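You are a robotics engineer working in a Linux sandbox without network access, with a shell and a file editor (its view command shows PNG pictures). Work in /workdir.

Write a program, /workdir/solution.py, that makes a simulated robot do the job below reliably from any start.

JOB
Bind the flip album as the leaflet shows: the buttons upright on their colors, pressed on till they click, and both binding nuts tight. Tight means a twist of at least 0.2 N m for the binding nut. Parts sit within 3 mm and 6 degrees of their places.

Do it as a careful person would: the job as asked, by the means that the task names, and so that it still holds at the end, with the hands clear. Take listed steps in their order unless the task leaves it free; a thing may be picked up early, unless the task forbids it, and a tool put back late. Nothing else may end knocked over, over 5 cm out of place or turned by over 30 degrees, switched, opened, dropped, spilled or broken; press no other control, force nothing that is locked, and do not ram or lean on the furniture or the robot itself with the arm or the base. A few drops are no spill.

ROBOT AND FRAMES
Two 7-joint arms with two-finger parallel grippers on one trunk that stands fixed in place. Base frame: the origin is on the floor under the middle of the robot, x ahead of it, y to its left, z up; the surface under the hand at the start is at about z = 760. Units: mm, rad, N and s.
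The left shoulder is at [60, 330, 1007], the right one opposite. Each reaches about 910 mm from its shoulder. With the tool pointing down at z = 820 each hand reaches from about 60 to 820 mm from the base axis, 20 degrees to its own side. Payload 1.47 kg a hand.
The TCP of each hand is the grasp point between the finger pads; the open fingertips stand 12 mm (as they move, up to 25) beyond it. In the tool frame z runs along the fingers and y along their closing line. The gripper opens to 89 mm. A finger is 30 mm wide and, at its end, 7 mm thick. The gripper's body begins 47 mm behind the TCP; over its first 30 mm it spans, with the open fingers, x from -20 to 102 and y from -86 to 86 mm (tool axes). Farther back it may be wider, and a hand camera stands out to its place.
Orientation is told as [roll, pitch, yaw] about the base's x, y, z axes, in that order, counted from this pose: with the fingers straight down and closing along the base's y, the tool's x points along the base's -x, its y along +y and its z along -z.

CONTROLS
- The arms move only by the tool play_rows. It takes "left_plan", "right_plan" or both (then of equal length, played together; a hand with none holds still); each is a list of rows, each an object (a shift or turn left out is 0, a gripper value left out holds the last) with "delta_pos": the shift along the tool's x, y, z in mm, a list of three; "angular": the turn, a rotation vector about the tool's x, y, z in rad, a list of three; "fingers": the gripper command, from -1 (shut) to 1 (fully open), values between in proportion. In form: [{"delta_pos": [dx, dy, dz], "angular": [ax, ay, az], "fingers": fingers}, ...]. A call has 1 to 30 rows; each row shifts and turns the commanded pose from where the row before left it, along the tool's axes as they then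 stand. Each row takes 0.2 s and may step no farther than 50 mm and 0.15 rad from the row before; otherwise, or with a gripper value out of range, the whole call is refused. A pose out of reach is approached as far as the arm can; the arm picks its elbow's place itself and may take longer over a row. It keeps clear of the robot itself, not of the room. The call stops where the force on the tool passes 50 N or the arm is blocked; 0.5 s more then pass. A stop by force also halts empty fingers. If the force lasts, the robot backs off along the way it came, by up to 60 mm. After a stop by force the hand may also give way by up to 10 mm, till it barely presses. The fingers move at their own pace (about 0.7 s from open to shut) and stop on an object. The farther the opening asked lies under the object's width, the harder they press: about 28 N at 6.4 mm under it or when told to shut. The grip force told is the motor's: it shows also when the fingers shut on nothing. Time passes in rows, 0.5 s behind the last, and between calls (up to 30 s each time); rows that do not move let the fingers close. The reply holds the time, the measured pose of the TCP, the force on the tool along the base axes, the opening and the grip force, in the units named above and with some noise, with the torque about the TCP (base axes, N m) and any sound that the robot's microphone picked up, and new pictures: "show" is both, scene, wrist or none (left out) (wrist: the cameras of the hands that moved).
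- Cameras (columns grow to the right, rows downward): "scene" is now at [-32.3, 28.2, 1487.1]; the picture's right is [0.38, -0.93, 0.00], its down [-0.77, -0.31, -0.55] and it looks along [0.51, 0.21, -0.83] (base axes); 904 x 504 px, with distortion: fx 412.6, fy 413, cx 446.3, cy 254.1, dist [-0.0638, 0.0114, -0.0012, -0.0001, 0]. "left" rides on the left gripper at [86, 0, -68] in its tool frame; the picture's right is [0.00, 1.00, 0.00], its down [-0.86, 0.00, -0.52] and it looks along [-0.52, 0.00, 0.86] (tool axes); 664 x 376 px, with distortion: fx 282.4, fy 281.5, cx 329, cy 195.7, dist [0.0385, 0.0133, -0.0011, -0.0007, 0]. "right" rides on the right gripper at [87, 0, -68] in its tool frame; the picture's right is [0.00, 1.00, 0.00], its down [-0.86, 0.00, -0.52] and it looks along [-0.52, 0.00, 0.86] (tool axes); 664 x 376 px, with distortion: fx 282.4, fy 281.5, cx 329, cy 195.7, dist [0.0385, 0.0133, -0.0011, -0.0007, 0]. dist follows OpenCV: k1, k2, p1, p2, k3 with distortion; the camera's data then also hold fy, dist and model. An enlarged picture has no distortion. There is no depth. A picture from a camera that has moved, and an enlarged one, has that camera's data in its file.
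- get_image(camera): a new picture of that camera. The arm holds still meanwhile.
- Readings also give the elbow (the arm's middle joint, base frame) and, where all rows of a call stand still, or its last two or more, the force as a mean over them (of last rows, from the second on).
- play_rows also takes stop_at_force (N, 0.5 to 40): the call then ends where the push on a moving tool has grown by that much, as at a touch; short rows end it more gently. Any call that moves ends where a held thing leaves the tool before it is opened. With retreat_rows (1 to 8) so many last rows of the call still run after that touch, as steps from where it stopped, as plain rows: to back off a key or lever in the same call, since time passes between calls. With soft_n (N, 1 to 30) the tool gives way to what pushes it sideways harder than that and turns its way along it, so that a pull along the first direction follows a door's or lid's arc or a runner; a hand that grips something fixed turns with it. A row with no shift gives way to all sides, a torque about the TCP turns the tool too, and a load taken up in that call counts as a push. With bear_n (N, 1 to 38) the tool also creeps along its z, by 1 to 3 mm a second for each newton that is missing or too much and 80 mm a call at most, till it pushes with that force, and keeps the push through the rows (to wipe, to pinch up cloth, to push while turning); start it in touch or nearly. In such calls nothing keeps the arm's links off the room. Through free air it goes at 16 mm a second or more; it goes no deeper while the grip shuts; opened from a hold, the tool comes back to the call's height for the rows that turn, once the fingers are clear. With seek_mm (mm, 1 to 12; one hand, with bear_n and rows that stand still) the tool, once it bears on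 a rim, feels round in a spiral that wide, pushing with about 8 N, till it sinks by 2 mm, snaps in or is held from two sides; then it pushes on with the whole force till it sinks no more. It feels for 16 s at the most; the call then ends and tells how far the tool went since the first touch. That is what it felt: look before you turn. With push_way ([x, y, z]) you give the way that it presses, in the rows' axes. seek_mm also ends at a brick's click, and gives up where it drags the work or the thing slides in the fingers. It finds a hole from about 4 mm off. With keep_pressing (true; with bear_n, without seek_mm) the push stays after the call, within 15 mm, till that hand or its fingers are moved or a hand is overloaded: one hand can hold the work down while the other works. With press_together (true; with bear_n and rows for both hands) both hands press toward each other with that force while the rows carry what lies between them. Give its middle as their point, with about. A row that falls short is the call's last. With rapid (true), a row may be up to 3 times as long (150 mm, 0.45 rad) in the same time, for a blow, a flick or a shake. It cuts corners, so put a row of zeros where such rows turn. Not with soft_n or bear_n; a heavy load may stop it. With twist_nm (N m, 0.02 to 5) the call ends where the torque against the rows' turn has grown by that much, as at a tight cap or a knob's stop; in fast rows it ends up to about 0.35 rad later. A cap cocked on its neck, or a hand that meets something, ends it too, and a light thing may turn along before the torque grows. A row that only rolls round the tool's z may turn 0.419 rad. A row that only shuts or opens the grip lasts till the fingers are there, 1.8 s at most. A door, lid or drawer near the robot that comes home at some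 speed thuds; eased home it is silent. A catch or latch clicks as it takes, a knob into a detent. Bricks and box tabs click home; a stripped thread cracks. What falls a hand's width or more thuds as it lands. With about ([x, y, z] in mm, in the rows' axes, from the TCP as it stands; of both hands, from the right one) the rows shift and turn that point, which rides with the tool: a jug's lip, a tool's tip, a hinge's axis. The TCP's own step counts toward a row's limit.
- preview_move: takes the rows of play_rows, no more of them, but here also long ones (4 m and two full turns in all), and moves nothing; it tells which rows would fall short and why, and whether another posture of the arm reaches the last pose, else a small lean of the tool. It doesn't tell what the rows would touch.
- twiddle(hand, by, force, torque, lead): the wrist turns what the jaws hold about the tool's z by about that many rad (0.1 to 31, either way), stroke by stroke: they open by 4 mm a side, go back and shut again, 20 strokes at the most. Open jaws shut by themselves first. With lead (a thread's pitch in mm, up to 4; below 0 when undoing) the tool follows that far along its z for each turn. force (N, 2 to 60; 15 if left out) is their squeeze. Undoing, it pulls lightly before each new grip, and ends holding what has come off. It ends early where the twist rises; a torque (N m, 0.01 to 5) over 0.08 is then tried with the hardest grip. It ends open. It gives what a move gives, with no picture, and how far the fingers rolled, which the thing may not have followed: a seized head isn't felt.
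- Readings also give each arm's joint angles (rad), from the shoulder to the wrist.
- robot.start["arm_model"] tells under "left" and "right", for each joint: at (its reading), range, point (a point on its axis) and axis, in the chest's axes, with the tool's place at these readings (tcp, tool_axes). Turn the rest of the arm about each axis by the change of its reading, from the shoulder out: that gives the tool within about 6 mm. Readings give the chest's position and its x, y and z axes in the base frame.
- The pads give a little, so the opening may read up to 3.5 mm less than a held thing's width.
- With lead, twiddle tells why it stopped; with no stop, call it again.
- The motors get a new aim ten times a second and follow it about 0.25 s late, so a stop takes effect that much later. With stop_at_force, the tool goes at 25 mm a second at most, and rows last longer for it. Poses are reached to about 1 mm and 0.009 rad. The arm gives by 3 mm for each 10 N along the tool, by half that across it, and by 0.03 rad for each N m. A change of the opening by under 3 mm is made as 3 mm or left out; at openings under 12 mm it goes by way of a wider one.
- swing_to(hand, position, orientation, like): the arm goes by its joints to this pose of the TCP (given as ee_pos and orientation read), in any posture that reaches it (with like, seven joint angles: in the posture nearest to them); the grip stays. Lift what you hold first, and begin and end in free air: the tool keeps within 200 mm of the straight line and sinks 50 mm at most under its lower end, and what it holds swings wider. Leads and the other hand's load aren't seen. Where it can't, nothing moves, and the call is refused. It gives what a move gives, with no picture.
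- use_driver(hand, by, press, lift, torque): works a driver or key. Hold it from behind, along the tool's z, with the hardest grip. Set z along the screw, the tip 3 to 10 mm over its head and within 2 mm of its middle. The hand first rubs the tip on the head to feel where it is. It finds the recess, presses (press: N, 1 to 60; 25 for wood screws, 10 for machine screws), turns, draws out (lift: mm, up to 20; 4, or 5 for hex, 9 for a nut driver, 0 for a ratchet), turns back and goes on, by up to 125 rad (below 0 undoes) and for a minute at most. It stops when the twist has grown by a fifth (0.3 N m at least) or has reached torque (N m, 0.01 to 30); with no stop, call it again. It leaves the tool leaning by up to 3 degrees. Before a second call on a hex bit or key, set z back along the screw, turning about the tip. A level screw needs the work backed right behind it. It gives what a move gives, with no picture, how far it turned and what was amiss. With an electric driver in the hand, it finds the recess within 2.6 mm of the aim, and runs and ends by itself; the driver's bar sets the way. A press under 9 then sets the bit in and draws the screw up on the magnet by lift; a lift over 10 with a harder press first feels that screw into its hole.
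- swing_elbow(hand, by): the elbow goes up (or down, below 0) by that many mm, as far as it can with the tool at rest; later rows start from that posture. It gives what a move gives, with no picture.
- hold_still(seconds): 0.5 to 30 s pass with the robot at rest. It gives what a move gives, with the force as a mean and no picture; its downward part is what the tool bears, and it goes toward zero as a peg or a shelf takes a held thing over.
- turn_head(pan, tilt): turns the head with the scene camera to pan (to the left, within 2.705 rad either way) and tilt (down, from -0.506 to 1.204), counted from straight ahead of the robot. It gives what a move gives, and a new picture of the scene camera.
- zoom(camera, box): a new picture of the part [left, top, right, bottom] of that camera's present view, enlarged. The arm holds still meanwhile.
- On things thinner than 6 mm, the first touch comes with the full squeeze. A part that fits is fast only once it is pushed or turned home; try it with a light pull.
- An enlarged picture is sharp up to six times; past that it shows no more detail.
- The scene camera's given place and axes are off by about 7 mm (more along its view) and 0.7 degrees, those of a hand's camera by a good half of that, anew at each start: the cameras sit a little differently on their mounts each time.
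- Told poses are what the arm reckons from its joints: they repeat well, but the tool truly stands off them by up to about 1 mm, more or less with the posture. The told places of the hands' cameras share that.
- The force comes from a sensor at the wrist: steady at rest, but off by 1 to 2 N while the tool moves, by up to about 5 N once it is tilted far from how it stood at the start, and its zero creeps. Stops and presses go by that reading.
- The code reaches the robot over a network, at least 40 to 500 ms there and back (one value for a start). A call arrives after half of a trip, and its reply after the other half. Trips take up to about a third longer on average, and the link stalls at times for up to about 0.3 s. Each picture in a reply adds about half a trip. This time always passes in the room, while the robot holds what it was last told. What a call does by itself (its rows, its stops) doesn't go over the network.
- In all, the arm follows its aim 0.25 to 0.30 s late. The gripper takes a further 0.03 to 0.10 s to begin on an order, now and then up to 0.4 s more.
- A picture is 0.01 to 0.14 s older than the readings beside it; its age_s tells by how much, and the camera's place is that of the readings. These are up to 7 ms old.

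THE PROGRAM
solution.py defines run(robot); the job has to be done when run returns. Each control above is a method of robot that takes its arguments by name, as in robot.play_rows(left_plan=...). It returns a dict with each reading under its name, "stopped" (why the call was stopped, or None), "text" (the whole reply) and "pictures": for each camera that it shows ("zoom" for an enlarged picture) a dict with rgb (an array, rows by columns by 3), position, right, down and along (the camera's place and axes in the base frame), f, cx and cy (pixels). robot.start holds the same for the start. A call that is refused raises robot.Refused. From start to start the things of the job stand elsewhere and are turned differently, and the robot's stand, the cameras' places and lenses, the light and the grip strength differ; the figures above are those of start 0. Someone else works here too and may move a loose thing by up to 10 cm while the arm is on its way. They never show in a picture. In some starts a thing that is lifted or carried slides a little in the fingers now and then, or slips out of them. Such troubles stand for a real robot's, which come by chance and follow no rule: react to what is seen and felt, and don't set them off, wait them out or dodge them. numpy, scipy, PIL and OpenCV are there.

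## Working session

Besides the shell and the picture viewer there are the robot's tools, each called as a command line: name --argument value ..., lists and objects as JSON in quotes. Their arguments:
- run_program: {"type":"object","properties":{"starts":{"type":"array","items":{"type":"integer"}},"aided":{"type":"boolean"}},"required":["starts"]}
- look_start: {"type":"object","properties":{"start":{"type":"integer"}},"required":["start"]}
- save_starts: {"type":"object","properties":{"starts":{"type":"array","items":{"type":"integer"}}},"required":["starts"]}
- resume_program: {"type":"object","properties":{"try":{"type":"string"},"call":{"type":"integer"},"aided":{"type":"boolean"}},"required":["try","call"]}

Start 0 reads:
t: 0.0
left_ee_pos: [407.8, 218.7, 1097.0]
left_orientation: [0.0, 0.0, -0.002]
left_ft_force: [0.0, 0.0, 0.0]
left_torque: [0.0, 0.0, 0.0]
left_gripper_width: 88.8
left_grasp_force: 0.1
left_joint angles: [0.639, -0.393, -0.26, 2.04, -0.098, 1.484, -2.735]
left_elbow: [16.1, 380.2, 1297.0]
right_ee_pos: [369.3, -130.5, 1095.3]
right_orientation: [0.0, 0.002, -0.002]
right_ft_force: [0.0, 0.0, 0.0]
right_torque: [0.0, 0.0, 0.0]
right_gripper_width: 88.8
right_grasp_force: 0.0
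right_joint angles: [1.031, -0.398, -0.361, 2.035, -0.138, 1.484, -2.431]
right_elbow: [41.2, -398.1, 1296.0]
chest position: [0.1, 0.1, 1007.0]
chest axes: [[1.0, -0.0002, 0.0], [0.0002, 1.0, 0.0], [0.0, 0.0, 1.0]]
head pan, tilt: [0.386, 0.984]
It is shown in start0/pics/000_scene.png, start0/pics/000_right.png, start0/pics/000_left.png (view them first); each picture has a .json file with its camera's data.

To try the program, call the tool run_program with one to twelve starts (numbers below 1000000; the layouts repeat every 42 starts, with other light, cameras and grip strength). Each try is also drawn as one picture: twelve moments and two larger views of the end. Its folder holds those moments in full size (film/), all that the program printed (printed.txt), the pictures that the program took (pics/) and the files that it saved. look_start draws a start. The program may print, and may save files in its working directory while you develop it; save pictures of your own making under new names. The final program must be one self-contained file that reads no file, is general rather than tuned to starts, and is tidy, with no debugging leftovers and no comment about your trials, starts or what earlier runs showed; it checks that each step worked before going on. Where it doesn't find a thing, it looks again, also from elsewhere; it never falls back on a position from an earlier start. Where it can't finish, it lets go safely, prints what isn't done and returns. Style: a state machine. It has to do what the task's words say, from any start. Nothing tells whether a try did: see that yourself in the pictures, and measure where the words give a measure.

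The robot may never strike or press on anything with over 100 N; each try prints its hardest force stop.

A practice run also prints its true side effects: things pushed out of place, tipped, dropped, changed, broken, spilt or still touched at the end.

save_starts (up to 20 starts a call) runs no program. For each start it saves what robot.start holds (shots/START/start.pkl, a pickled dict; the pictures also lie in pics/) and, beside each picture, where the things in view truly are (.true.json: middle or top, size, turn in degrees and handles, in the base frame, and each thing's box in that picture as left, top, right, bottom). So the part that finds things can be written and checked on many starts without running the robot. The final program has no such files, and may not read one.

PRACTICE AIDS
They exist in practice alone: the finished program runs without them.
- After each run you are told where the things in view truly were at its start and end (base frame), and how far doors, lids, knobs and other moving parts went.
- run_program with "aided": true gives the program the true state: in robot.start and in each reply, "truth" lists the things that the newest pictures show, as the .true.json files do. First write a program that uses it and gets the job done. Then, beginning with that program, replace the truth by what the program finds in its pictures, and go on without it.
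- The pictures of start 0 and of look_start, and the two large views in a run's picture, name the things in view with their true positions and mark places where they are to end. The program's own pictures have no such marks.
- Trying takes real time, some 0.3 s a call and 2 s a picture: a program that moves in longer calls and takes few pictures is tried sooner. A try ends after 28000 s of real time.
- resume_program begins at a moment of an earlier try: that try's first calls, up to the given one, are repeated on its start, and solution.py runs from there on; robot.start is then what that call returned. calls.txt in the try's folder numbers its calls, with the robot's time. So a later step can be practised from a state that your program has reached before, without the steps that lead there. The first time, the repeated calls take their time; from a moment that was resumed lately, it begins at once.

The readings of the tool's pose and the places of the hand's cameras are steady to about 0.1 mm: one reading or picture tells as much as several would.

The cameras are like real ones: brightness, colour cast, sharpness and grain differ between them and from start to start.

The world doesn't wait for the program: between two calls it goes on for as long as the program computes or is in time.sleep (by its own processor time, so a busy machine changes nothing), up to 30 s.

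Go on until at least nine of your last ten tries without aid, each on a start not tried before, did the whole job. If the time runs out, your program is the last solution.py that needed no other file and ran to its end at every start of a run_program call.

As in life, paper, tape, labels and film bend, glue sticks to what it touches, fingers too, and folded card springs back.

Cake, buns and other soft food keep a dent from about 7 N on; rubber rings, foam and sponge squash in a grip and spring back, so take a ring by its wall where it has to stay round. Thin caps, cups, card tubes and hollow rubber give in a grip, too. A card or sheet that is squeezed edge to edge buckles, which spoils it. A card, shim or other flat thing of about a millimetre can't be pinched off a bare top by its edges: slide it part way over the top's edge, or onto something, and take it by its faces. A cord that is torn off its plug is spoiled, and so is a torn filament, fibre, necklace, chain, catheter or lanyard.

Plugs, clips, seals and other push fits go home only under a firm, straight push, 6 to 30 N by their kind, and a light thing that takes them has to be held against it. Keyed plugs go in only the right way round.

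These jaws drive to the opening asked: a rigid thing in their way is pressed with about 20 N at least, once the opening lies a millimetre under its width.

```bash
cd /workdir; ls -laR . | head -50; cat start0/pics/*.json; nproc; free -g; python3 -V
```

```text
.:
total 16
drwxr-xr-x  4 agent agent 4096 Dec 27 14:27 .
drwxr-xr-x 22 root  root  4096 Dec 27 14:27 ..
drwxr-xr-x  2 agent agent 4096 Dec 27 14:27 pics
drwxr-xr-x  3 agent agent 4096 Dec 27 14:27 start0

./pics:
total 8
drwxr-xr-x 2 agent agent 4096 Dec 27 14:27 .
drwxr-xr-x 4 agent agent 4096 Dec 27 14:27 ..

./start0:
total 12
drwxr-xr-x 3 agent agent 4096 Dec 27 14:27 .
drwxr-xr-x 4 agent agent 4096 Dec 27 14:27 ..
drwxr-xr-x 2 agent agent 4096 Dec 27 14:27 pics

./start0/pics:
total 1444
drwxr-xr-x 2 agent agent   4096 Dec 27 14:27 .
drwxr-xr-x 3 agent agent   4096 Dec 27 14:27 ..
-rw-r--r-- 1 agent agent    273 Jan  1  1970 000_left.json
-rw-r--r-- 1 agent agent 399229 Jan  1  1970 000_left.png
-rw-r--r-- 1 agent agent    274 Jan  1  1970 000_right.json
-rw-r--r-- 1 agent agent 315394 Jan  1  1970 000_right.png
-rw-r--r-- 1 agent agent    275 Jan  1  1970 000_scene.json
-rw-r--r-- 1 agent agent 735493 Jan  1  1970 000_scene.png
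{"position": [320.9, 219.2, 1164.2], "right": [0.002, 1.0, -0.0006], "down": [0.8557, -0.0014, 0.5175], "along": [0.5175, -0.0014, -0.8557], "f": 282.4, "cx": 329.0, "cy": 195.7, "fy": 281.5, "dist": [0.0385, 0.0133, -0.0011, -0.0007, 0], "model": "radial", "age_s": 0.092}{"position": [283.1, -130.2, 1163.4], "right": [0.003, 1.0, -0.0009], "down": [0.8564, -0.0022, 0.5163], "along": [0.5163, -0.0023, -0.8565], "f": 282.4, "cx": 329.0, "cy": 195.7, "fy": 281.5, "dist": [0.0385, 0.0133, -0.0011, -0.0007, 0], "model": "radial", "age_s": 0.093}{"position": [-32.3, 28.2, 1487.1], "right": [0.3754, -0.9269, 0.0], "down": [-0.7721, -0.3127, -0.5532], "along": [0.5127, 0.2077, -0.8331], "f": 412.6, "cx": 446.3, "cy": 254.1, "fy": 413.0, "dist": [-0.0638, 0.0114, -0.0012, -0.0001, 0], "model": "radial", "age_s": 0.107}2
               total        used        free      shared  buff/cache   available
Mem:               3           0           3           0           0           3
Swap:              0           0           0
Python 3.13.15
```

View /workdir/start0/pics/000_scene.png

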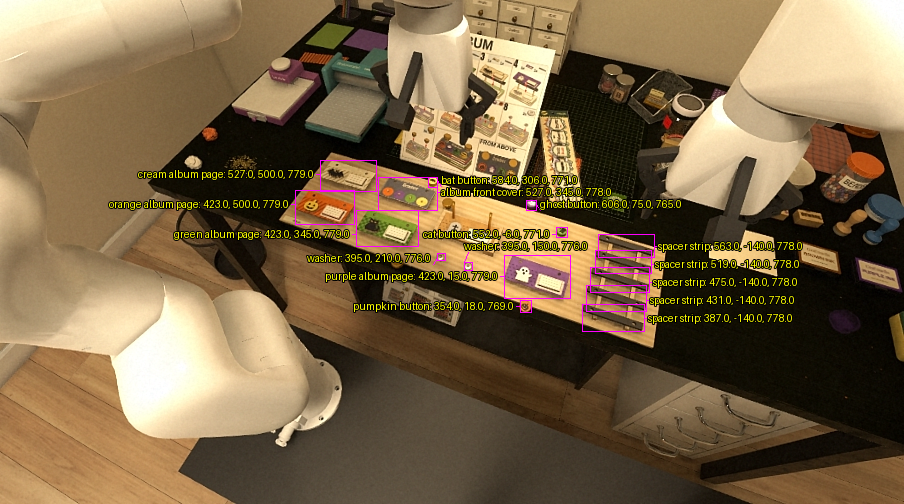

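View /workdir/start0/pics/000_right.png

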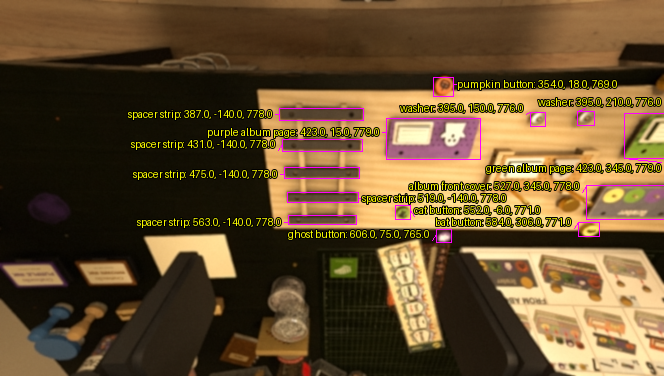

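View /workdir/start0/pics/000_left.png

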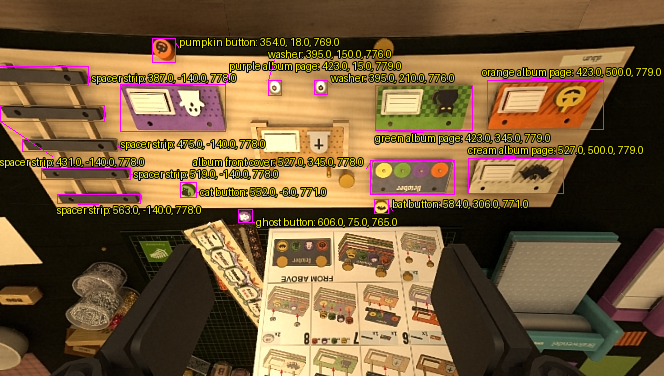

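save_starts --starts '[0,1,2,3,4,5,6,7,8,9,10,11,12,13,14,15,16,17,18,19]'

```text
shots/0: start.pkl, pics/000_scene.true.json, pics/000_right.true.json, pics/000_left.true.json
shots/1: start.pkl, pics/000_scene.true.json, pics/000_right.true.json, pics/000_left.true.json
shots/2: start.pkl, pics/000_scene.true.json, pics/000_right.true.json, pics/000_left.true.json
shots/3: start.pkl, pics/000_scene.true.json, pics/000_right.true.json, pics/000_left.true.json
shots/4: start.pkl, pics/000_scene.true.json, pics/000_right.true.json, pics/000_left.true.json
shots/5: start.pkl, pics/000_scene.true.json, pics/000_right.true.json, pics/000_left.true.json
shots/6: start.pkl, pics/000_scene.true.json, pics/000_right.true.json, pics/000_left.true.json
shots/7: start.pkl, pics/000_scene.true.json, pics/000_right.true.json, pics/000_left.true.json
shots/8: start.pkl, pics/000_scene.true.json, pics/000_right.true.json, pics/000_left.true.json
shots/9: start.pkl, pics/000_scene.true.json, pics/000_right.true.json, pics/000_left.true.json
shots/10: start.pkl, pics/000_scene.true.json, pics/000_right.true.json, pics/000_left.true.json
shots/11: start.pkl, pics/000_scene.true.json, pics/000_right.true.json, pics/000_left.true.json
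shots/12: start.pkl, pics/000_scene.true.json, pics/000_right.true.json, pics/000_left.true.json
shots/13: start.pkl, pics/000_scene.true.json, pics/000_right.true.json, pics/000_left.true.json
shots/14: start.pkl, pics/000_scene.true.json, pics/000_right.true.json, pics/000_left.true.json
shots/15: start.pkl, pics/000_scene.true.json, pics/000_right.true.json, pics/000_left.true.json
shots/16: start.pkl, pics/000_scene.true.json, pics/000_right.true.json, pics/000_left.true.json
shots/17: start.pkl, pics/000_scene.true.json, pics/000_right.true.json, pics/000_left.true.json
shots/18: start.pkl, pics/000_scene.true.json, pics/000_right.true.json, pics/000_left.true.json
shots/19: start.pkl, pics/000_scene.true.json, pics/000_right.true.json, pics/000_left.true.json
```

look_start --start 1

```text
t: 0.0
left_ee_pos: [422.6, 189.7, 1023.8]
left_orientation: [0.0, -0.002, 0.0]
left_ft_force: [0.0, 0.0, 0.0]
left_torque: [0.0, 0.0, 0.0]
left_gripper_width: 88.8
left_grasp_force: 0.0
left_joint angles: [0.674, -0.316, -0.267, 2.187, -0.086, 1.26, -2.695]
left_elbow: [35.0, 367.0, 1300.8]
right_ee_pos: [432.8, -163.8, 1056.7]
right_orientation: [0.0, -0.002, 0.0]
right_ft_force: [0.0, 0.0, 0.0]
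right_torque: [0.0, 0.0, 0.0]
right_gripper_width: 88.8
right_grasp_force: 0.0
right_joint angles: [1.485, -0.419, -0.878, 2.025, -0.325, 1.401, -2.435]
right_elbow: [93.1, -421.9, 1288.0]
chest position: [0.2, -0.2, 1006.9]
chest axes: [[1.0, -0.0002, 0.0], [0.0002, 1.0, 0.0], [0.0, 0.0, 1.0]]
head pan, tilt: [0.349, 0.962]
pictures: runs/002_start1/pics/000_scene.png, runs/002_start1/pics/000_right.png, runs/002_start1/pics/000_left.png
```

```bash
cd /workdir; cat shots/0/pics/000_scene.true.json; echo; python3 -c "
import pickle
s=pickle.load(open('shots/0/start.pkl','rb'))
for k,v in s.items():
    if k=='pictures':
        for c,p in v.items(): print(c,{a:(b if a!='rgb' else b.shape) for a,b in p.items()})
    else: print(k,repr(v))
"
```

```text
{"time_s": 0.0, "things": [{"name": "spacer strip", "centre": [387.0, -140.0, 778.0], "size": [112.0, 14.0, 6.0], "yaw": -90.0, "tilt": 0, "foot_top_z": [775.0, 781.0], "box": [582, 304, 644, 331]}, {"name": "green album page", "centre": [423.0, 345.0, 779.0], "size": [120.0, 58.0, 8.0], "yaw": -90.0, "tilt": 0, "foot_top_z": [775.0, 783.0], "box": [356, 210, 418, 246]}, {"name": "spacer strip", "centre": [431.0, -140.0, 778.0], "size": [112.0, 14.0, 6.0], "yaw": -90.0, "tilt": 0, "foot_top_z": [775.0, 781.0], "box": [586, 285, 646, 311]}, {"name": "cream album page", "centre": [527.0, 500.0, 779.0], "size": [120.0, 58.0, 8.0], "yaw": -90.0, "tilt": 0, "foot_top_z": [775.0, 783.0], "box": [320, 160, 376, 191]}, {"name": "spacer strip", "centre": [475.0, -140.0, 778.0], "size": [112.0, 14.0, 6.0], "yaw": -90.0, "tilt": 0, "foot_top_z": [775.0, 781.0], "box": [590, 267, 649, 292]}, {"name": "purple album page", "centre": [423.0, 15.0, 779.0], "size": [120.0, 58.0, 8.0], "yaw": -90.0, "tilt": 0, "foot_top_z": [775.0, 783.0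], "box": [504, 255, 570, 298]}, {"name": "spacer strip", "centre": [519.0, -140.0, 778.0], "size": [112.0, 14.0, 6.0], "yaw": -90.0, "tilt": 0, "foot_top_z": [775.0, 781.0], "box": [595, 250, 651, 273]}, {"name": "orange album page", "centre": [423.0, 500.0, 779.0], "size": [120.0, 58.0, 8.0], "yaw": -90.0, "tilt": 0, "foot_top_z": [775.0, 783.0], "box": [295, 190, 354, 224]}, {"name": "spacer strip", "centre": [563.0, -140.0, 778.0], "size": [112.0, 14.0, 6.0], "yaw": -90.0, "tilt": 0, "foot_top_z": [775.0, 781.0], "box": [598, 234, 654, 257]}, {"name": "album front cover", "centre": [527.0, 345.0, 778.0], "size": [120.0, 58.0, 7.0], "yaw": -90.0, "tilt": 0, "foot_top_z": [775.0, 782.0], "box": [378, 177, 437, 210]}, {"name": "washer", "centre": [395.0, 210.0, 776.0], "size": [17.0, 17.0, 4.0], "yaw": -90.0, "tilt": 0, "foot_top_z": [774.0, 778.0], "box": [437, 253, 445, 260]}, {"name": "washer", "centre": [395.0, 150.0, 776.0], "size": [17.0, 17.0, 4.0], "yaw": -90.0, "tilt": 0, "foot_top_z": [774.0, 778.0], "box": [464, 262, 472, 270]}, {"name": "pumpkin button", "centre": [354.0, 18.0, 769.0], "size": [22.0, 22.0, 10.0], "yaw": -111.0, "tilt": 26, "foot_top_z": [758.0, 780.0], "box": [520, 300, 531, 312]}, {"name": "ghost button", "centre": [606.0, 75.0, 765.0], "size": [22.0, 22.0, 10.0], "yaw": 5.0, "tilt": 0, "foot_top_z": [760.0, 770.0], "box": [526, 200, 536, 210]}, {"name": "cat button", "centre": [552.0, -6.0, 771.0], "size": [22.0, 22.0, 10.0], "yaw": 70.0, "tilt": 0, "foot_top_z": [766.0, 776.0], "box": [556, 227, 567, 237]}, {"name": "bat button", "centre": [584.0, 306.0, 771.0], "size": [22.0, 22.0, 10.0], "yaw": 86.0, "tilt": 0, "foot_top_z": [766.0, 776.0], "box": [428, 177, 437, 187]}]}
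stopped None
text 't: 0.0\nleft_ee_pos: [407.8, 218.7, 1097.0]\nleft_orientation: [0.0, 0.0, -0.002]\nleft_ft_force: [0.0, 0.0, 0.0]\nleft_torque: [0.0, 0.0, 0.0]\nleft_gripper_width: 88.8\nleft_grasp_force: 0.1\nleft_joint angles: [0.639, -0.393, -0.26, 2.04, -0.098, 1.484, -2.735]\nleft_elbow: [16.1, 380.2, 1297.0]\nright_ee_pos: [369.3, -130.5, 1095.3]\nright_orientation: [0.0, 0.002, -0.002]\nright_ft_force: [0.0, 0.0, 0.0]\nright_torque: [0.0, 0.0, 0.0]\nright_gripper_width: 88.8\nright_grasp_force: 0.0\nright_joint angles: [1.031, -0.398, -0.361, 2.035, -0.138, 1.484, -2.431]\nright_elbow: [41.2, -398.1, 1296.0]\nchest position: [0.1, 0.1, 1007.0]\nchest axes: [[1.0, -0.0002, 0.0], [0.0002, 1.0, 0.0], [0.0, 0.0, 1.0]]\nhead pan, tilt: [0.386, 0.984]'
t 0.0
left_ee_pos [407.8, 218.7, 1097.0]
left_orientation [0.0, 0.0, -0.002]
left_ft_force [0.0, 0.0, 0.0]
left_torque [0.0, 0.0, 0.0]
left_gripper_width 88.8
left_grasp_force 0.1
left_joint angles [0.639, -0.393, -0.26, 2.04, -0.098, 1.484, -2.735]
left_elbow [16.1, 380.2, 1297.0]
right_ee_pos [369.3, -130.5, 1095.3]
right_orientation [0.0, 0.002, -0.002]
right_ft_force [0.0, 0.0, 0.0]
right_torque [0.0, 0.0, 0.0]
right_gripper_width 88.8
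right_grasp_force 0.0
right_joint angles [1.031, -0.398, -0.361, 2.035, -0.138, 1.484, -2.431]
right_elbow [41.2, -398.1, 1296.0]
chest position [0.1, 0.1, 1007.0]
chest axes [[1.0, -0.0002, 0.0], [0.0002, 1.0, 0.0], [0.0, 0.0, 1.0]]
head pan, tilt [0.386, 0.984]
scene {'position': array([ -32.3,   28.2, 1487.1]), 'right': array([ 0.3754, -0.9269,  0.    ]), 'down': array([-0.7721, -0.3127, -0.5532]), 'along': array([ 0.5127,  0.2077, -0.8331]), 'f': 412.6, 'cx': 446.3, 'cy': 254.1, 'fy': 413.0, 'dist': array([-0.0638,  0.0114, -0.0012, -0.0001,  0.    ]), 'model': 'radial', 'age_s': 0.107, 'rgb': (504, 904, 3)}
right {'position': array([ 283.1, -130.2, 1163.4]), 'right': array([ 3.e-03,  1.e+00, -9.e-04]), 'down': array([ 0.8564, -0.0022,  0.5163]), 'along': array([ 0.5163, -0.0023, -0.8565]), 'f': 282.4, 'cx': 329.0, 'cy': 195.7, 'fy': 281.5, 'dist': array([ 0.0385,  0.0133, -0.0011, -0.0007,  0.    ]), 'model': 'radial', 'age_s': 0.093, 'rgb': (376, 664, 3)}
left {'position': array([ 320.9,  219.2, 1164.2]), 'right': array([ 2.e-03,  1.e+00, -6.e-04]), 'down': array([ 0.8557, -0.0014,  0.5175]), 'along': array([ 0.5175, -0.0014, -0.8557]), 'f': 282.4, 'cx': 329.0, 'cy': 195.7, 'fy': 281.5, 'dist': array([ 0.0385,  0.0133, -0.0011, -0.0007,  0.    ]), 'model': 'radial', 'age_s': 0.092, 'rgb': (376, 664, 3)}
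arm_model {'left': {'at': [0.63914, -0.3934, -0.25918, 2.04046, -0.09844, 1.48318, -2.73476], 'range': [[-3.05433, 3.05433], [-2.02458, 2.05949], [-3.05433, 3.05433], [-0.05236, 3.15905], [-3.05433, 3.05433], [-1.65806, 3.10669], [-3.05433, 3.05433]], 'point': [[60.0, 330.0, 0.0], [60.0, 330.0, 0.0], [-30.1, 397.0, 270.6], [15.5, 379.8, 290.1], [338.0, 248.9, 336.9], [338.0, 248.9, 336.9], [407.7, 218.8, 239.8]], 'axis': [[0.0, 0.0, -1.0], [0.5965, 0.8026, 0.0], [0.3076, -0.2286, -0.9236], [0.3865, 0.917, -0.0982], [-0.9145, 0.3949, 0.0877], [0.3964, 0.9181, -0.0004], [0.0003, 0.0003, 1.0]], 'slides': [False, False, False, False, False, False, False], 'tcp': [407.7, 218.7, 90.0], 'tool_axes': [[-1.0, 0.0008, 0.0003], [0.0008, 1.0, -0.0003], [-0.0003, -0.0003, -1.0]]}, 'right': {'at': [1.03166, -0.39811, -0.36163, 2.03505, -0.13753, 1.4837, -2.43124], 'range': [[-3.05433, 3.05433], [-2.02458, 2.05949], [-3.05433, 3.05433], [-0.05236, 3.15905], [-3.05433, 3.05433], [-1.65806, 3.10669], [-3.05433, 3.05433]], 'point': [[60.0, -330.0, 0.0], [60.0, -330.0, 0.0], [1.7, -427.5, 270.1], [40.9, -398.1, 289.1], [312.0, -179.8, 335.2], [312.0, -179.8, 335.2], [369.6, -130.4, 238.1]], 'axis': [[0.0, 0.0, 1.0], [-0.8581, 0.5134, 0.0], [-0.199, -0.3326, 0.9218], [-0.6353, 0.76, 0.1371], [0.7563, 0.6482, -0.0886], [-0.6507, 0.7594, 0.0005], [-0.0016, -0.0007, -1.0]], 'slides': [False, False, False, False, False, False, False], 'tcp': [369.3, -130.5, 88.3], 'tool_axes': [[-1.0, 0.0019, 0.0016], [0.0019, 1.0, -0.0007], [-0.0016, -0.0007, -1.0]]}}
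```

View /workdir/runs/002_start1/pics/000_scene.png

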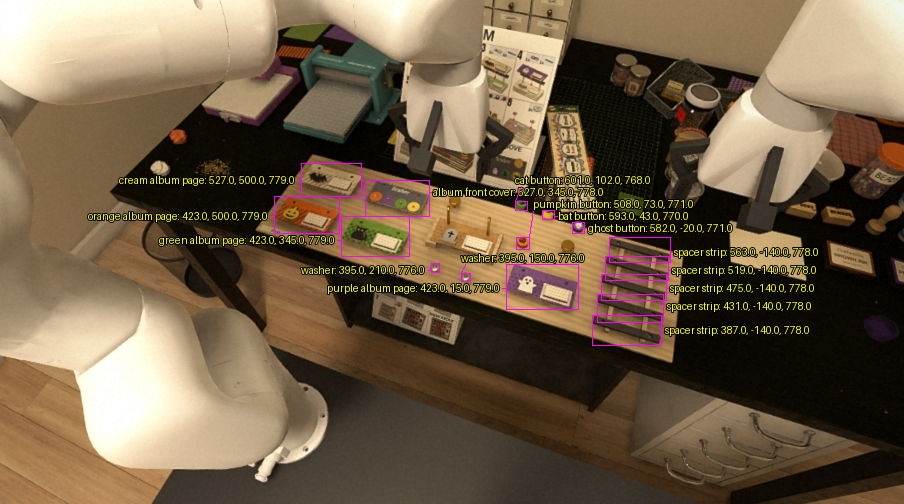

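```bash
cd /workdir; python3 -c "
import json,pickle
for s in range(20):
    seen={}
    for c in ['scene','left','right']:
        for t in json.load(open(f'shots/{s}/pics/000_{c}.true.json'))['things']:
            seen[(t['name'],tuple(t.get('centre',t.get('top',[]))))]=t
    st=pickle.load(open(f'shots/{s}/start.pkl','rb'))
    print('---',s,st['left_ee_pos'],st['right_ee_pos'],st['chest position'],st['chest axes'],st['head pan, tilt'], st['scene']['position'])
    for k,t in sorted(seen.items()):
        if s<3 or 'button' in k[0] or 'nut' in k[0] or 'cover' in k[0]:print('  ',k,t['size'],t['yaw'],t['tilt'],t['foot_top_z'],{a:b for a,b in t.items() if a not in ('name','centre','size','yaw','tilt','foot_top_z','box')})
"
cat > solution.py <<'E'
import numpy as np
def run(robot):
    robot.play_rows(left_plan=[{"delta_pos":[0,30,0]}]*8, right_plan=[{"delta_pos":[0,-20,0]}]*8)
    r=robot.get_image(camera="scene")
    print(r.keys())
    robot.zoom(camera="scene",box=[390,20,570,190])
    robot.zoom(camera="scene",box=[400,20,490,110])
    robot.zoom(camera="scene",box=[470,20,560,110])
    robot.zoom(camera="scene",box=[395,95,485,185])
    robot.zoom(camera="scene",box=[465,95,555,185])
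    robot.zoom(camera="scene",box=[420,180,530,270])
E
```

```text
Traceback (most recent call last):
  File "<string>", line 9, in <module>
    print('---',s,st['left_ee_pos'],st['right_ee_pos'],st['chest position'],st['chest axes'],st['head pan, tilt'], st['scene']['position'])
                                                                                                                   ~~^^^^^^^^^
KeyError: 'scene'
```

run_program --starts '[0]' --aided true

```text
start 0: the program ran to its end; ended at 5 s after 8 calls; force stops 0; side effects: none; picture: runs/003_start0/film.png
truly, at the start (base frame, mm): spacer strip middle [387.0, -140.0, 778.0], turned -90.0 degrees; green album page middle [423.0, 345.0, 779.0], turned -90.0 degrees; spacer strip middle [431.0, -140.0, 778.0], turned -90.0 degrees; cream album page middle [527.0, 500.0, 779.0], turned -90.0 degrees; spacer strip middle [475.0, -140.0, 778.0], turned -90.0 degrees; purple album page middle [423.0, 15.0, 779.0], turned -90.0 degrees; spacer strip middle [519.0, -140.0, 778.0], turned -90.0 degrees; orange album page middle [423.0, 500.0, 779.0], turned -90.0 degrees; spacer strip middle [563.0, -140.0, 778.0], turned -90.0 degrees; album front cover middle [527.0, 345.0, 778.0], turned -90.0 degrees; washer middle [395.0, 210.0, 776.0], turned -90.0 degrees; washer middle [395.0, 150.0, 776.0], turned -90.0 degrees; pumpkin button middle [354.0, 18.0, 769.0], turned -111.0 degrees; ghost button middle [606.0, 75.0, 765.0], turned 5.0 degrees; cat button middle [552.0, -6.0, 771.0], turned 70.0 degrees; bat button middle [584.0, 306.0, 771.0], turned 86.0 degrees
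truly, at the end (base frame, mm): spacer strip middle [387.0, -140.0, 778.0], turned -90.0 degrees; green album page middle [423.0, 345.0, 779.0], turned -90.0 degrees; spacer strip middle [431.0, -140.0, 778.0], turned -90.0 degrees; cream album page middle [527.0, 500.0, 779.0], turned -90.0 degrees; spacer strip middle [475.0, -140.0, 778.0], turned -90.0 degrees; purple album page middle [423.0, 15.0, 779.0], turned -90.0 degrees; spacer strip middle [519.0, -140.0, 778.0], turned -90.0 degrees; orange album page middle [423.0, 500.0, 779.0], turned -90.0 degrees; spacer strip middle [563.0, -140.0, 778.0], turned -90.0 degrees; album front cover middle [527.0, 345.0, 778.0], turned -90.0 degrees; washer middle [395.0, 210.0, 776.0], turned -90.0 degrees; washer middle [395.0, 150.0, 776.0], turned -90.0 degrees; pumpkin button middle [354.0, 18.0, 769.0], turned -111.0 degrees; ghost button middle [606.0, 75.0, 765.0], turned 5.0 degrees; cat button middle [552.0, -6.0, 771.0], turned 70.0 degrees; bat button middle [584.0, 306.0, 771.0], turned 86.0 degrees
dict_keys(['stopped', 'text', 'taken', 'truth', 'pictures'])
```

```bash
cd /workdir; ls -R runs/003_start0; cat runs/003_start0/calls.txt; python3 -c "
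import json,pickle
for s in range(20):
    seen={}
    for c in ['scene','left','right']:
        for t in json.load(open(f'shots/{s}/pics/000_{c}.true.json'))['things']:
            seen[(t['name'],tuple(t.get('centre',t.get('top',[]))))]=t
    st=pickle.load(open(f'shots/{s}/start.pkl','rb'))
    print('---',s,st['left_ee_pos'],st['right_ee_pos'],st['chest position'],st['chest axes'][0],st['head pan, tilt'], st['pictures']['scene']['position'])
    for k,t in sorted(seen.items()):
        if s<3 or 'button' in k[0] or 'nut' in k[0] or 'cover' in k[0]:print('  ',k,t['size'],t['yaw'],t['tilt'],t['foot_top_z'],{a:b for a,b in t.items() if a not in ('name','centre','size','yaw','tilt','foot_top_z','box')})
"
```

```text
runs/003_start0:
calls.txt
film
film.png
pics
printed.txt
solution.py

runs/003_start0/film:
00_0s.png
01_0s.png
02_0s.png
03_3s.png
04_3s.png
05_3s.png
06_3s.png
07_3s.png
08_3s.png
09_5s.png
10_5s.png
11_5s.png

runs/003_start0/pics:
000_left.json
000_left.png
000_right.json
000_right.png
000_scene.json
000_scene.png
002_scene.json
002_scene.png
003_zoom.json
003_zoom.png
004_zoom.json
004_zoom.png
005_zoom.json
005_zoom.png
006_zoom.json
006_zoom.png
007_zoom.json
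007_zoom.png
008_zoom.json
008_zoom.png
1 2.3 s play_rows
2 2.5 s get_image
3 2.9 s zoom
4 3.2 s zoom
5 3.5 s zoom
6 3.8 s zoom
7 4.2 s zoom
8 4.5 s zoom
--- 0 [407.8, 218.7, 1097.0] [369.3, -130.5, 1095.3] [0.1, 0.1, 1007.0] [1.0, -0.0002, 0.0] [0.386, 0.984] [ -32.3   28.2 1487.1]
   ('album front cover', (527.0, 345.0, 778.0)) [120.0, 58.0, 7.0] -90.0 0 [775.0, 782.0] {}
   ('bat button', (584.0, 306.0, 771.0)) [22.0, 22.0, 10.0] 86.0 0 [766.0, 776.0] {}
   ('cat button', (552.0, -6.0, 771.0)) [22.0, 22.0, 10.0] 70.0 0 [766.0, 776.0] {}
   ('cream album page', (527.0, 500.0, 779.0)) [120.0, 58.0, 8.0] -90.0 0 [775.0, 783.0] {}
   ('ghost button', (606.0, 75.0, 765.0)) [22.0, 22.0, 10.0] 5.0 0 [760.0, 770.0] {}
   ('green album page', (423.0, 345.0, 779.0)) [120.0, 58.0, 8.0] -90.0 0 [775.0, 783.0] {}
   ('orange album page', (423.0, 500.0, 779.0)) [120.0, 58.0, 8.0] -90.0 0 [775.0, 783.0] {}
   ('pumpkin button', (354.0, 18.0, 769.0)) [22.0, 22.0, 10.0] -111.0 26 [758.0, 780.0] {}
   ('purple album page', (423.0, 15.0, 779.0)) [120.0, 58.0, 8.0] -90.0 0 [775.0, 783.0] {}
   ('spacer strip', (387.0, -140.0, 778.0)) [112.0, 14.0, 6.0] -90.0 0 [775.0, 781.0] {}
   ('spacer strip', (431.0, -140.0, 778.0)) [112.0, 14.0, 6.0] -90.0 0 [775.0, 781.0] {}
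   ('spacer strip', (475.0, -140.0, 778.0)) [112.0, 14.0, 6.0] -90.0 0 [775.0, 781.0] {}
   ('spacer strip', (519.0, -140.0, 778.0)) [112.0, 14.0, 6.0] -90.0 0 [775.0, 781.0] {}
   ('spacer strip', (563.0, -140.0, 778.0)) [112.0, 14.0, 6.0] -90.0 0 [775.0, 781.0] {}
   ('washer', (395.0, 150.0, 776.0)) [17.0, 17.0, 4.0] -90.0 0 [774.0, 778.0] {}
   ('washer', (395.0, 210.0, 776.0)) [17.0, 17.0, 4.0] -90.0 0 [774.0, 778.0] {}
--- 1 [422.6, 189.7, 1023.8] [432.8, -163.8, 1056.7] [0.2, -0.2, 1006.9] [1.0, -0.0002, 0.0] [0.349, 0.962] [ -30.    26.2 1488.7]
   ('album front cover', (527.0, 345.0, 778.0)) [120.0, 58.0, 7.0] -90.0 0 [775.0, 782.0] {}
   ('bat button', (593.0, 43.0, 770.0)) [22.0, 22.0, 10.0] -15.0 36 [758.0, 782.0] {}
   ('cat button', (601.0, 102.0, 768.0)) [22.0, 22.0, 10.0] 57.0 18 [758.0, 777.0] {}
   ('cream album page', (527.0, 500.0, 779.0)) [120.0, 58.0, 8.0] -90.0 0 [775.0, 783.0] {}
   ('ghost button', (582.0, -20.0, 771.0)) [22.0, 22.0, 10.0] 95.0 0 [766.0, 776.0] {}
   ('green album page', (423.0, 345.0, 779.0)) [120.0, 58.0, 8.0] -90.0 0 [775.0, 783.0] {}
   ('orange album page', (423.0, 500.0, 779.0)) [120.0, 58.0, 8.0] -90.0 0 [775.0, 783.0] {}
   ('pumpkin button', (508.0, 73.0, 771.0)) [22.0, 22.0, 10.0] 131.0 0 [766.0, 776.0] {}
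   ('purple album page', (423.0, 15.0, 779.0)) [120.0, 58.0, 8.0] -90.0 0 [775.0, 783.0] {}
   ('spacer strip', (387.0, -140.0, 778.0)) [112.0, 14.0, 6.0] -90.0 0 [775.0, 781.0] {}
   ('spacer strip', (431.0, -140.0, 778.0)) [112.0, 14.0, 6.0] -90.0 0 [775.0, 781.0] {}
   ('spacer strip', (475.0, -140.0, 778.0)) [112.0, 14.0, 6.0] -90.0 0 [775.0, 781.0] {}
   ('spacer strip', (519.0, -140.0, 778.0)) [112.0, 14.0, 6.0] -90.0 0 [775.0, 781.0] {}
   ('spacer strip', (563.0, -140.0, 778.0)) [112.0, 14.0, 6.0] -90.0 0 [775.0, 781.0] {}
   ('washer', (395.0, 150.0, 776.0)) [17.0, 17.0, 4.0] -90.0 0 [774.0, 778.0] {}
   ('washer', (395.0, 210.0, 776.0)) [17.0, 17.0, 4.0] -90.0 0 [774.0, 778.0] {}
--- 2 [446.8, 119.8, 1021.4] [418.6, -360.7, 1050.3] [-0.2, -0.1, 1006.9] [1.0, 0.0, 0.0] [0.155, 0.96] [ -26.2   11.9 1488.9]
   ('album front cover', (527.0, 245.0, 778.0)) [120.0, 58.0, 7.0] -90.0 0 [775.0, 782.0] {}
   ('bat button', (595.0, 204.0, 769.0)) [22.0, 22.0, 10.0] 8.0 26 [759.0, 779.0] {}
   ('cat button', (517.0, -64.0, 771.0)) [22.0, 22.0, 10.0] 171.0 0 [766.0, 776.0] {}
   ('cream album page', (527.0, 400.0, 779.0)) [120.0, 58.0, 8.0] -90.0 0 [775.0, 783.0] {}
   ('ghost button', (355.0, 55.0, 769.0)) [22.0, 22.0, 10.0] 27.0 27 [758.0, 780.0] {}
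   ('green album page', (423.0, 245.0, 779.0)) [120.0, 58.0, 8.0] -90.0 0 [775.0, 783.0] {}
   ('orange album page', (423.0, 400.0, 779.0)) [120.0, 58.0, 8.0] -90.0 0 [775.0, 783.0] {}
   ('pumpkin button', (609.0, -39.0, 765.0)) [22.0, 22.0, 10.0] -71.0 0 [760.0, 770.0] {}
   ('purple album page', (423.0, -85.0, 779.0)) [120.0, 58.0, 8.0] -90.0 0 [775.0, 783.0] {}
   ('spacer strip', (387.0, -240.0, 778.0)) [112.0, 14.0, 6.0] -90.0 0 [775.0, 781.0] {}
   ('spacer strip', (431.0, -240.0, 778.0)) [112.0, 14.0, 6.0] -90.0 0 [775.0, 781.0] {}
   ('spacer strip', (475.0, -240.0, 778.0)) [112.0, 14.0, 6.0] -90.0 0 [775.0, 781.0] {}
   ('spacer strip', (519.0, -240.0, 778.0)) [112.0, 14.0, 6.0] -90.0 0 [775.0, 781.0] {}
   ('spacer strip', (563.0, -240.0, 778.0)) [112.0, 14.0, 6.0] -90.0 0 [775.0, 781.0] {}
   ('washer', (395.0, 50.0, 776.0)) [17.0, 17.0, 4.0] -90.0 0 [774.0, 778.0] {}
   ('washer', (395.0, 110.0, 776.0)) [17.0, 17.0, 4.0] -90.0 0 [774.0, 778.0] {}
--- 3 [403.2, 227.3, 1090.0] [451.8, -101.9, 1054.7] [-0.1, -0.1, 1007.0] [1.0, 0.0, 0.0] [0.476, 1.007] [ -36.6   33.8 1485.4]
   ('album front cover', (477.0, 395.0, 778.0)) [120.0, 58.0, 7.0] -90.0 0 [775.0, 782.0] {}
   ('bat button', (505.0, 271.0, 771.0)) [22.0, 22.0, 10.0] 57.0 0 [766.0, 776.0] {}
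   ('cat button', (547.0, 250.0, 768.0)) [22.0, 22.0, 10.0] -12.0 22 [759.0, 778.0] {}
   ('ghost button', (543.0, 88.0, 770.0)) [22.0, 22.0, 10.0] 115.0 36 [757.0, 783.0] {}
   ('pumpkin button', (467.0, 93.0, 771.0)) [22.0, 22.0, 10.0] -131.0 0 [766.0, 776.0] {}
--- 4 [435.5, 271.8, 1062.0] [369.3, -129.8, 1113.1] [-0.2, 0.1, 1006.9] [1.0, -0.0002, 0.0] [0.37, 0.949] [ -29.8   28.  1489.7]
   ('album front cover', (527.0, 395.0, 778.0)) [120.0, 58.0, 7.0] -90.0 0 [775.0, 782.0] {}
   ('bat button', (589.0, 37.0, 771.0)) [22.0, 22.0, 10.0] 146.0 0 [766.0, 776.0] {}
   ('cat button', (549.0, 252.0, 771.0)) [22.0, 22.0, 10.0] -47.0 0 [766.0, 776.0] {}
   ('ghost button', (604.0, 252.0, 765.0)) [22.0, 22.0, 10.0] 1.0 0 [760.0, 770.0] {}
   ('pumpkin button', (388.0, 300.0, 771.0)) [22.0, 22.0, 10.0] -39.0 0 [766.0, 776.0] {}
--- 5 [410.4, 524.3, 1056.0] [334.2, -204.4, 1123.7] [-0.0, -0.0, 1007.1] [1.0, -0.0002, 0.0] [0.042, 0.843] [ -18.1    3.6 1498.3]
   ('album front cover', (677.0, 245.0, 778.0)) [120.0, 58.0, 7.0] -90.0 0 [775.0, 782.0] {}
   ('bat button', (755.0, -300.0, 765.0)) [22.0, 22.0, 10.0] -137.0 0 [760.0, 770.0] {}
   ('cat button', (632.0, -36.0, 771.0)) [22.0, 22.0, 10.0] -51.0 0 [766.0, 776.0] {}
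   ('ghost button', (725.0, 3.0, 771.0)) [22.0, 22.0, 10.0] 40.0 0 [766.0, 776.0] {}
   ('pumpkin button', (503.0, -193.0, 768.0)) [22.0, 22.0, 10.0] -24.0 23 [758.0, 778.0] {}
--- 6 [353.4, 168.6, 1095.9] [424.4, -183.2, 1022.6] [0.1, -0.1, 1007.1] [1.0, -0.0002, 0.0] [0.267, 0.906] [ -24.5   21.2 1493.2]
   ('album front cover', (577.0, 345.0, 778.0)) [120.0, 58.0, 7.0] -90.0 0 [775.0, 782.0] {}
   ('bat button', (531.0, 100.0, 771.0)) [22.0, 22.0, 10.0] 104.0 0 [766.0, 776.0] {}
   ('cat button', (419.0, -52.0, 771.0)) [22.0, 22.0, 10.0] -81.0 0 [766.0, 776.0] {}
   ('ghost button', (523.0, -229.0, 769.0)) [22.0, 22.0, 10.0] 67.0 30 [758.0, 781.0] {}
   ('pumpkin button', (570.0, -3.0, 771.0)) [22.0, 22.0, 10.0] -147.0 0 [766.0, 776.0] {}
--- 7 [378.5, 100.1, 1066.7] [395.2, -241.6, 1052.1] [0.1, 0.2, 1007.0] [1.0, -0.0002, 0.0] [-0.002, 0.901] [-2.1500e+01 -1.0000e-01  1.4935e+03]
   ('album front cover', (627.0, 145.0, 778.0)) [120.0, 58.0, 7.0] -90.0 0 [775.0, 782.0] {}
   ('bat button', (694.0, -109.0, 770.0)) [22.0, 22.0, 10.0] -102.0 31 [758.0, 781.0] {}
   ('cat button', (585.0, -212.0, 771.0)) [22.0, 22.0, 10.0] 28.0 0 [766.0, 776.0] {}
   ('ghost button', (457.0, -162.0, 770.0)) [22.0, 22.0, 10.0] 45.0 35 [757.0, 783.0] {}
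   ('pumpkin button', (694.0, -181.0, 770.0)) [22.0, 22.0, 10.0] 145.0 31 [757.0, 782.0] {}
--- 8 [346.3, 183.4, 1115.8] [375.2, -112.0, 1075.1] [-0.1, -0.1, 1006.7] [1.0, -0.0002, 0.0] [0.29, 0.937] [ -26.9   22.4 1490.7]
   ('album front cover', (527.0, 395.0, 778.0)) [120.0, 58.0, 7.0] -90.0 0 [775.0, 782.0] {}
   ('bat button', (432.0, 212.0, 771.0)) [22.0, 22.0, 10.0] 94.0 0 [766.0, 776.0] {}
   ('cat button', (548.0, 176.0, 771.0)) [22.0, 22.0, 10.0] 65.0 0 [766.0, 776.0] {}
   ('ghost button', (571.0, 34.0, 771.0)) [22.0, 22.0, 10.0] 103.0 0 [766.0, 776.0] {}
   ('pumpkin button', (516.0, 59.0, 771.0)) [22.0, 22.0, 10.0] 174.0 0 [766.0, 776.0] {}
--- 9 [449.8, 223.7, 1066.9] [408.5, -217.4, 1063.2] [0.1, 0.0, 1007.1] [1.0, -0.0002, 0.0] [0.288, 0.991] [ -30.3   21.3 1486.6]
   ('album front cover', (477.0, 345.0, 778.0)) [120.0, 58.0, 7.0] -90.0 0 [775.0, 782.0] {}
   ('bat button', (535.0, -38.0, 771.0)) [22.0, 22.0, 10.0] -3.0 0 [766.0, 776.0] {}
   ('cat button', (488.0, 121.0, 771.0)) [22.0, 22.0, 10.0] 103.0 0 [766.0, 776.0] {}
   ('ghost button', (552.0, 223.0, 765.0)) [22.0, 22.0, 10.0] -33.0 0 [760.0, 770.0] {}
   ('pumpkin button', (558.0, 35.0, 765.0)) [22.0, 22.0, 10.0] 62.0 0 [760.0, 770.0] {}
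--- 10 [448.7, 112.5, 1028.4] [406.7, -220.8, 1083.7] [0.0, 0.1, 1007.0] [1.0, -0.0002, 0.0] [0.143, 0.923] [ -23.6   11.3 1491.9]
   ('album front cover', (577.0, 195.0, 778.0)) [120.0, 58.0, 7.0] -90.0 0 [775.0, 782.0] {}
   ('bat button', (635.0, 302.0, 771.0)) [22.0, 22.0, 10.0] -83.0 0 [766.0, 776.0] {}
   ('cat button', (639.0, -75.0, 771.0)) [22.0, 22.0, 10.0] 109.0 0 [766.0, 776.0] {}
   ('ghost button', (621.0, -187.0, 771.0)) [22.0, 22.0, 10.0] -73.0 0 [766.0, 776.0] {}
   ('pumpkin button', (544.0, -73.0, 771.0)) [22.0, 22.0, 10.0] -5.0 0 [766.0, 776.0] {}
--- 11 [427.6, 177.1, 1075.8] [360.6, -153.7, 1090.0] [-0.2, -0.0, 1006.9] [1.0, -0.0002, 0.0] [0.375, 1.016] [ -33.8   26.9 1484.1]
   ('album front cover', (477.0, 345.0, 778.0)) [120.0, 58.0, 7.0] -90.0 0 [775.0, 782.0] {}
   ('bat button', (431.0, 4.0, 771.0)) [22.0, 22.0, 10.0] 59.0 0 [766.0, 776.0] {}
   ('cat button', (304.0, 132.0, 769.0)) [22.0, 22.0, 10.0] -1.0 24 [760.0, 778.0] {}
   ('ghost button', (501.0, 198.0, 771.0)) [22.0, 22.0, 10.0] 64.0 0 [766.0, 776.0] {}
   ('pumpkin button', (422.0, -242.0, 765.0)) [22.0, 22.0, 10.0] 179.0 0 [760.0, 770.0] {}
--- 12 [461.9, 183.8, 1037.9] [417.9, -198.8, 1028.6] [-0.1, 0.1, 1006.9] [1.0, -0.0002, 0.0] [0.258, 0.902] [ -24.2   20.5 1493.5]
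   ('album front cover', (627.0, 345.0, 778.0)) [120.0, 58.0, 7.0] -90.0 0 [775.0, 782.0] {}
   ('bat button', (694.0, -55.0, 769.0)) [22.0, 22.0, 10.0] 151.0 31 [757.0, 781.0] {}
   ('cat button', (592.0, -37.0, 771.0)) [22.0, 22.0, 10.0] 17.0 0 [766.0, 776.0] {}
   ('ghost button', (524.0, 113.0, 771.0)) [22.0, 22.0, 10.0] 122.0 0 [766.0, 776.0] {}
   ('pumpkin button', (456.0, 15.0, 770.0)) [22.0, 22.0, 10.0] 104.0 33 [758.0, 781.0] {}
--- 13 [427.3, 176.3, 1037.6] [408.2, -217.0, 1085.8] [-0.2, 0.1, 1007.0] [1.0, -0.0002, 0.0] [0.014, 0.681] [-1.0000e+01  1.2000e+00  1.5126e+03]
   ('album front cover', (677.0, 295.0, 778.0)) [120.0, 58.0, 7.0] -90.0 0 [775.0, 782.0] {}
   ('bat button', (504.0, -186.0, 769.0)) [22.0, 22.0, 10.0] 167.0 24 [759.0, 778.0] {}
   ('cat button', (557.0, 61.0, 771.0)) [22.0, 22.0, 10.0] -39.0 0 [766.0, 776.0] {}
   ('ghost button', (665.0, -46.0, 771.0)) [22.0, 22.0, 10.0] -105.0 0 [766.0, 776.0] {}
   ('pumpkin button', (502.0, 200.0, 768.0)) [22.0, 22.0, 10.0] 111.0 22 [758.0, 778.0] {}
--- 14 [375.1, 111.1, 1093.9] [424.9, -181.3, 1071.0] [-0.0, -0.3, 1006.9] [1.0, -0.0002, 0.0] [0.257, 0.897] [ -23.9   20.5 1493.9]
   ('album front cover', (627.0, 295.0, 778.0)) [120.0, 58.0, 7.0] -90.0 0 [775.0, 782.0] {}
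   ('bat button', (684.0, 72.0, 771.0)) [22.0, 22.0, 10.0] -112.0 0 [766.0, 776.0] {}
   ('cat button', (453.0, -22.0, 768.0)) [22.0, 22.0, 10.0] -160.0 23 [758.0, 779.0] {}
   ('ghost button', (671.0, 193.0, 771.0)) [22.0, 22.0, 10.0] 5.0 0 [766.0, 776.0] {}
   ('pumpkin button', (702.0, -168.0, 765.0)) [22.0, 22.0, 10.0] 161.0 0 [760.0, 770.0] {}
--- 15 [439.4, 146.0, 1038.9] [433.3, -163.1, 1021.5] [0.1, 0.1, 1007.1] [1.0, -0.0002, 0.0] [0.215, 0.88] [ -22.    17.4 1495.2]
   ('album front cover', (627.0, 345.0, 778.0)) [120.0, 58.0, 7.0] -90.0 0 [775.0, 782.0] {}
   ('bat button', (461.0, 110.0, 771.0)) [22.0, 22.0, 10.0] -101.0 0 [766.0, 776.0] {}
   ('cat button', (616.0, 32.0, 771.0)) [22.0, 22.0, 10.0] -159.0 0 [766.0, 776.0] {}
   ('ghost button', (648.0, 120.0, 771.0)) [22.0, 22.0, 10.0] -164.0 0 [766.0, 776.0] {}
   ('pumpkin button', (701.0, 65.0, 768.0)) [22.0, 22.0, 10.0] -175.0 17 [760.0, 776.0] {}
--- 16 [451.1, 102.5, 1020.2] [378.2, -267.3, 1099.2] [-0.1, 0.1, 1007.0] [1.0, -0.0002, 0.0] [0.023, 0.935] [ -23.6    1.7 1490.9]
   ('album front cover', (577.0, 245.0, 778.0)) [120.0, 58.0, 7.0] -90.0 0 [775.0, 782.0] {}
   ('bat button', (403.0, -57.0, 769.0)) [22.0, 22.0, 10.0] 10.0 23 [759.0, 778.0] {}
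   ('cat button', (647.0, -62.0, 769.0)) [22.0, 22.0, 10.0] 38.0 23 [758.0, 779.0] {}
   ('ghost button', (553.0, -87.0, 771.0)) [22.0, 22.0, 10.0] 131.0 0 [766.0, 776.0] {}
   ('pumpkin button', (403.0, -129.0, 769.0)) [22.0, 22.0, 10.0] 63.0 23 [758.0, 779.0] {}
--- 17 [388.0, 52.6, 1076.6] [379.8, -264.0, 1076.2] [-0.1, -0.0, 1007.1] [1.0, -0.0002, 0.0] [0.133, 0.866] [ -20.    11.  1496.5]
   ('album front cover', (677.0, 245.0, 778.0)) [120.0, 58.0, 7.0] -90.0 0 [775.0, 782.0] {}
   ('bat button', (643.0, -153.0, 771.0)) [22.0, 22.0, 10.0] -133.0 0 [766.0, 776.0] {}
   ('cat button', (645.0, -103.0, 771.0)) [22.0, 22.0, 10.0] 23.0 0 [766.0, 776.0] {}
   ('ghost button', (671.0, -330.0, 769.0)) [22.0, 22.0, 10.0] -83.0 26 [759.0, 779.0] {}
   ('pumpkin button', (757.0, -254.0, 765.0)) [22.0, 22.0, 10.0] -123.0 0 [760.0, 770.0] {}
--- 18 [439.1, 147.4, 1030.7] [426.8, -179.2, 1072.6] [0.0, -0.0, 1006.9] [1.0, -0.0002, 0.0] [0.227, 0.927] [ -25.1   17.7 1491.6]
   ('album front cover', (577.0, 295.0, 778.0)) [120.0, 58.0, 7.0] -90.0 0 [775.0, 782.0] {}
   ('bat button', (647.0, 256.0, 769.0)) [22.0, 22.0, 10.0] 45.0 22 [758.0, 779.0] {}
   ('cat button', (630.0, -65.0, 771.0)) [22.0, 22.0, 10.0] -51.0 0 [766.0, 776.0] {}
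   ('ghost button', (653.0, -111.0, 765.0)) [22.0, 22.0, 10.0] 61.0 0 [760.0, 770.0] {}
   ('pumpkin button', (586.0, 138.0, 771.0)) [22.0, 22.0, 10.0] -104.0 0 [766.0, 776.0] {}
--- 19 [413.5, 207.3, 1049.3] [423.0, -187.6, 1045.7] [0.2, 0.0, 1007.2] [1.0, -0.0002, 0.0] [0.209, 0.908] [ -23.6   16.6 1493. ]
   ('album front cover', (577.0, 345.0, 778.0)) [120.0, 58.0, 7.0] -90.0 0 [775.0, 782.0] {}
   ('bat button', (645.0, 45.0, 769.0)) [22.0, 22.0, 10.0] 14.0 27 [759.0, 780.0] {}
   ('cat button', (658.0, -14.0, 765.0)) [22.0, 22.0, 10.0] -39.0 0 [760.0, 770.0] {}
   ('ghost button', (594.0, 186.0, 771.0)) [22.0, 22.0, 10.0] -127.0 0 [766.0, 776.0] {}
   ('pumpkin button', (541.0, 81.0, 771.0)) [22.0, 22.0, 10.0] -142.0 0 [766.0, 776.0] {}
```

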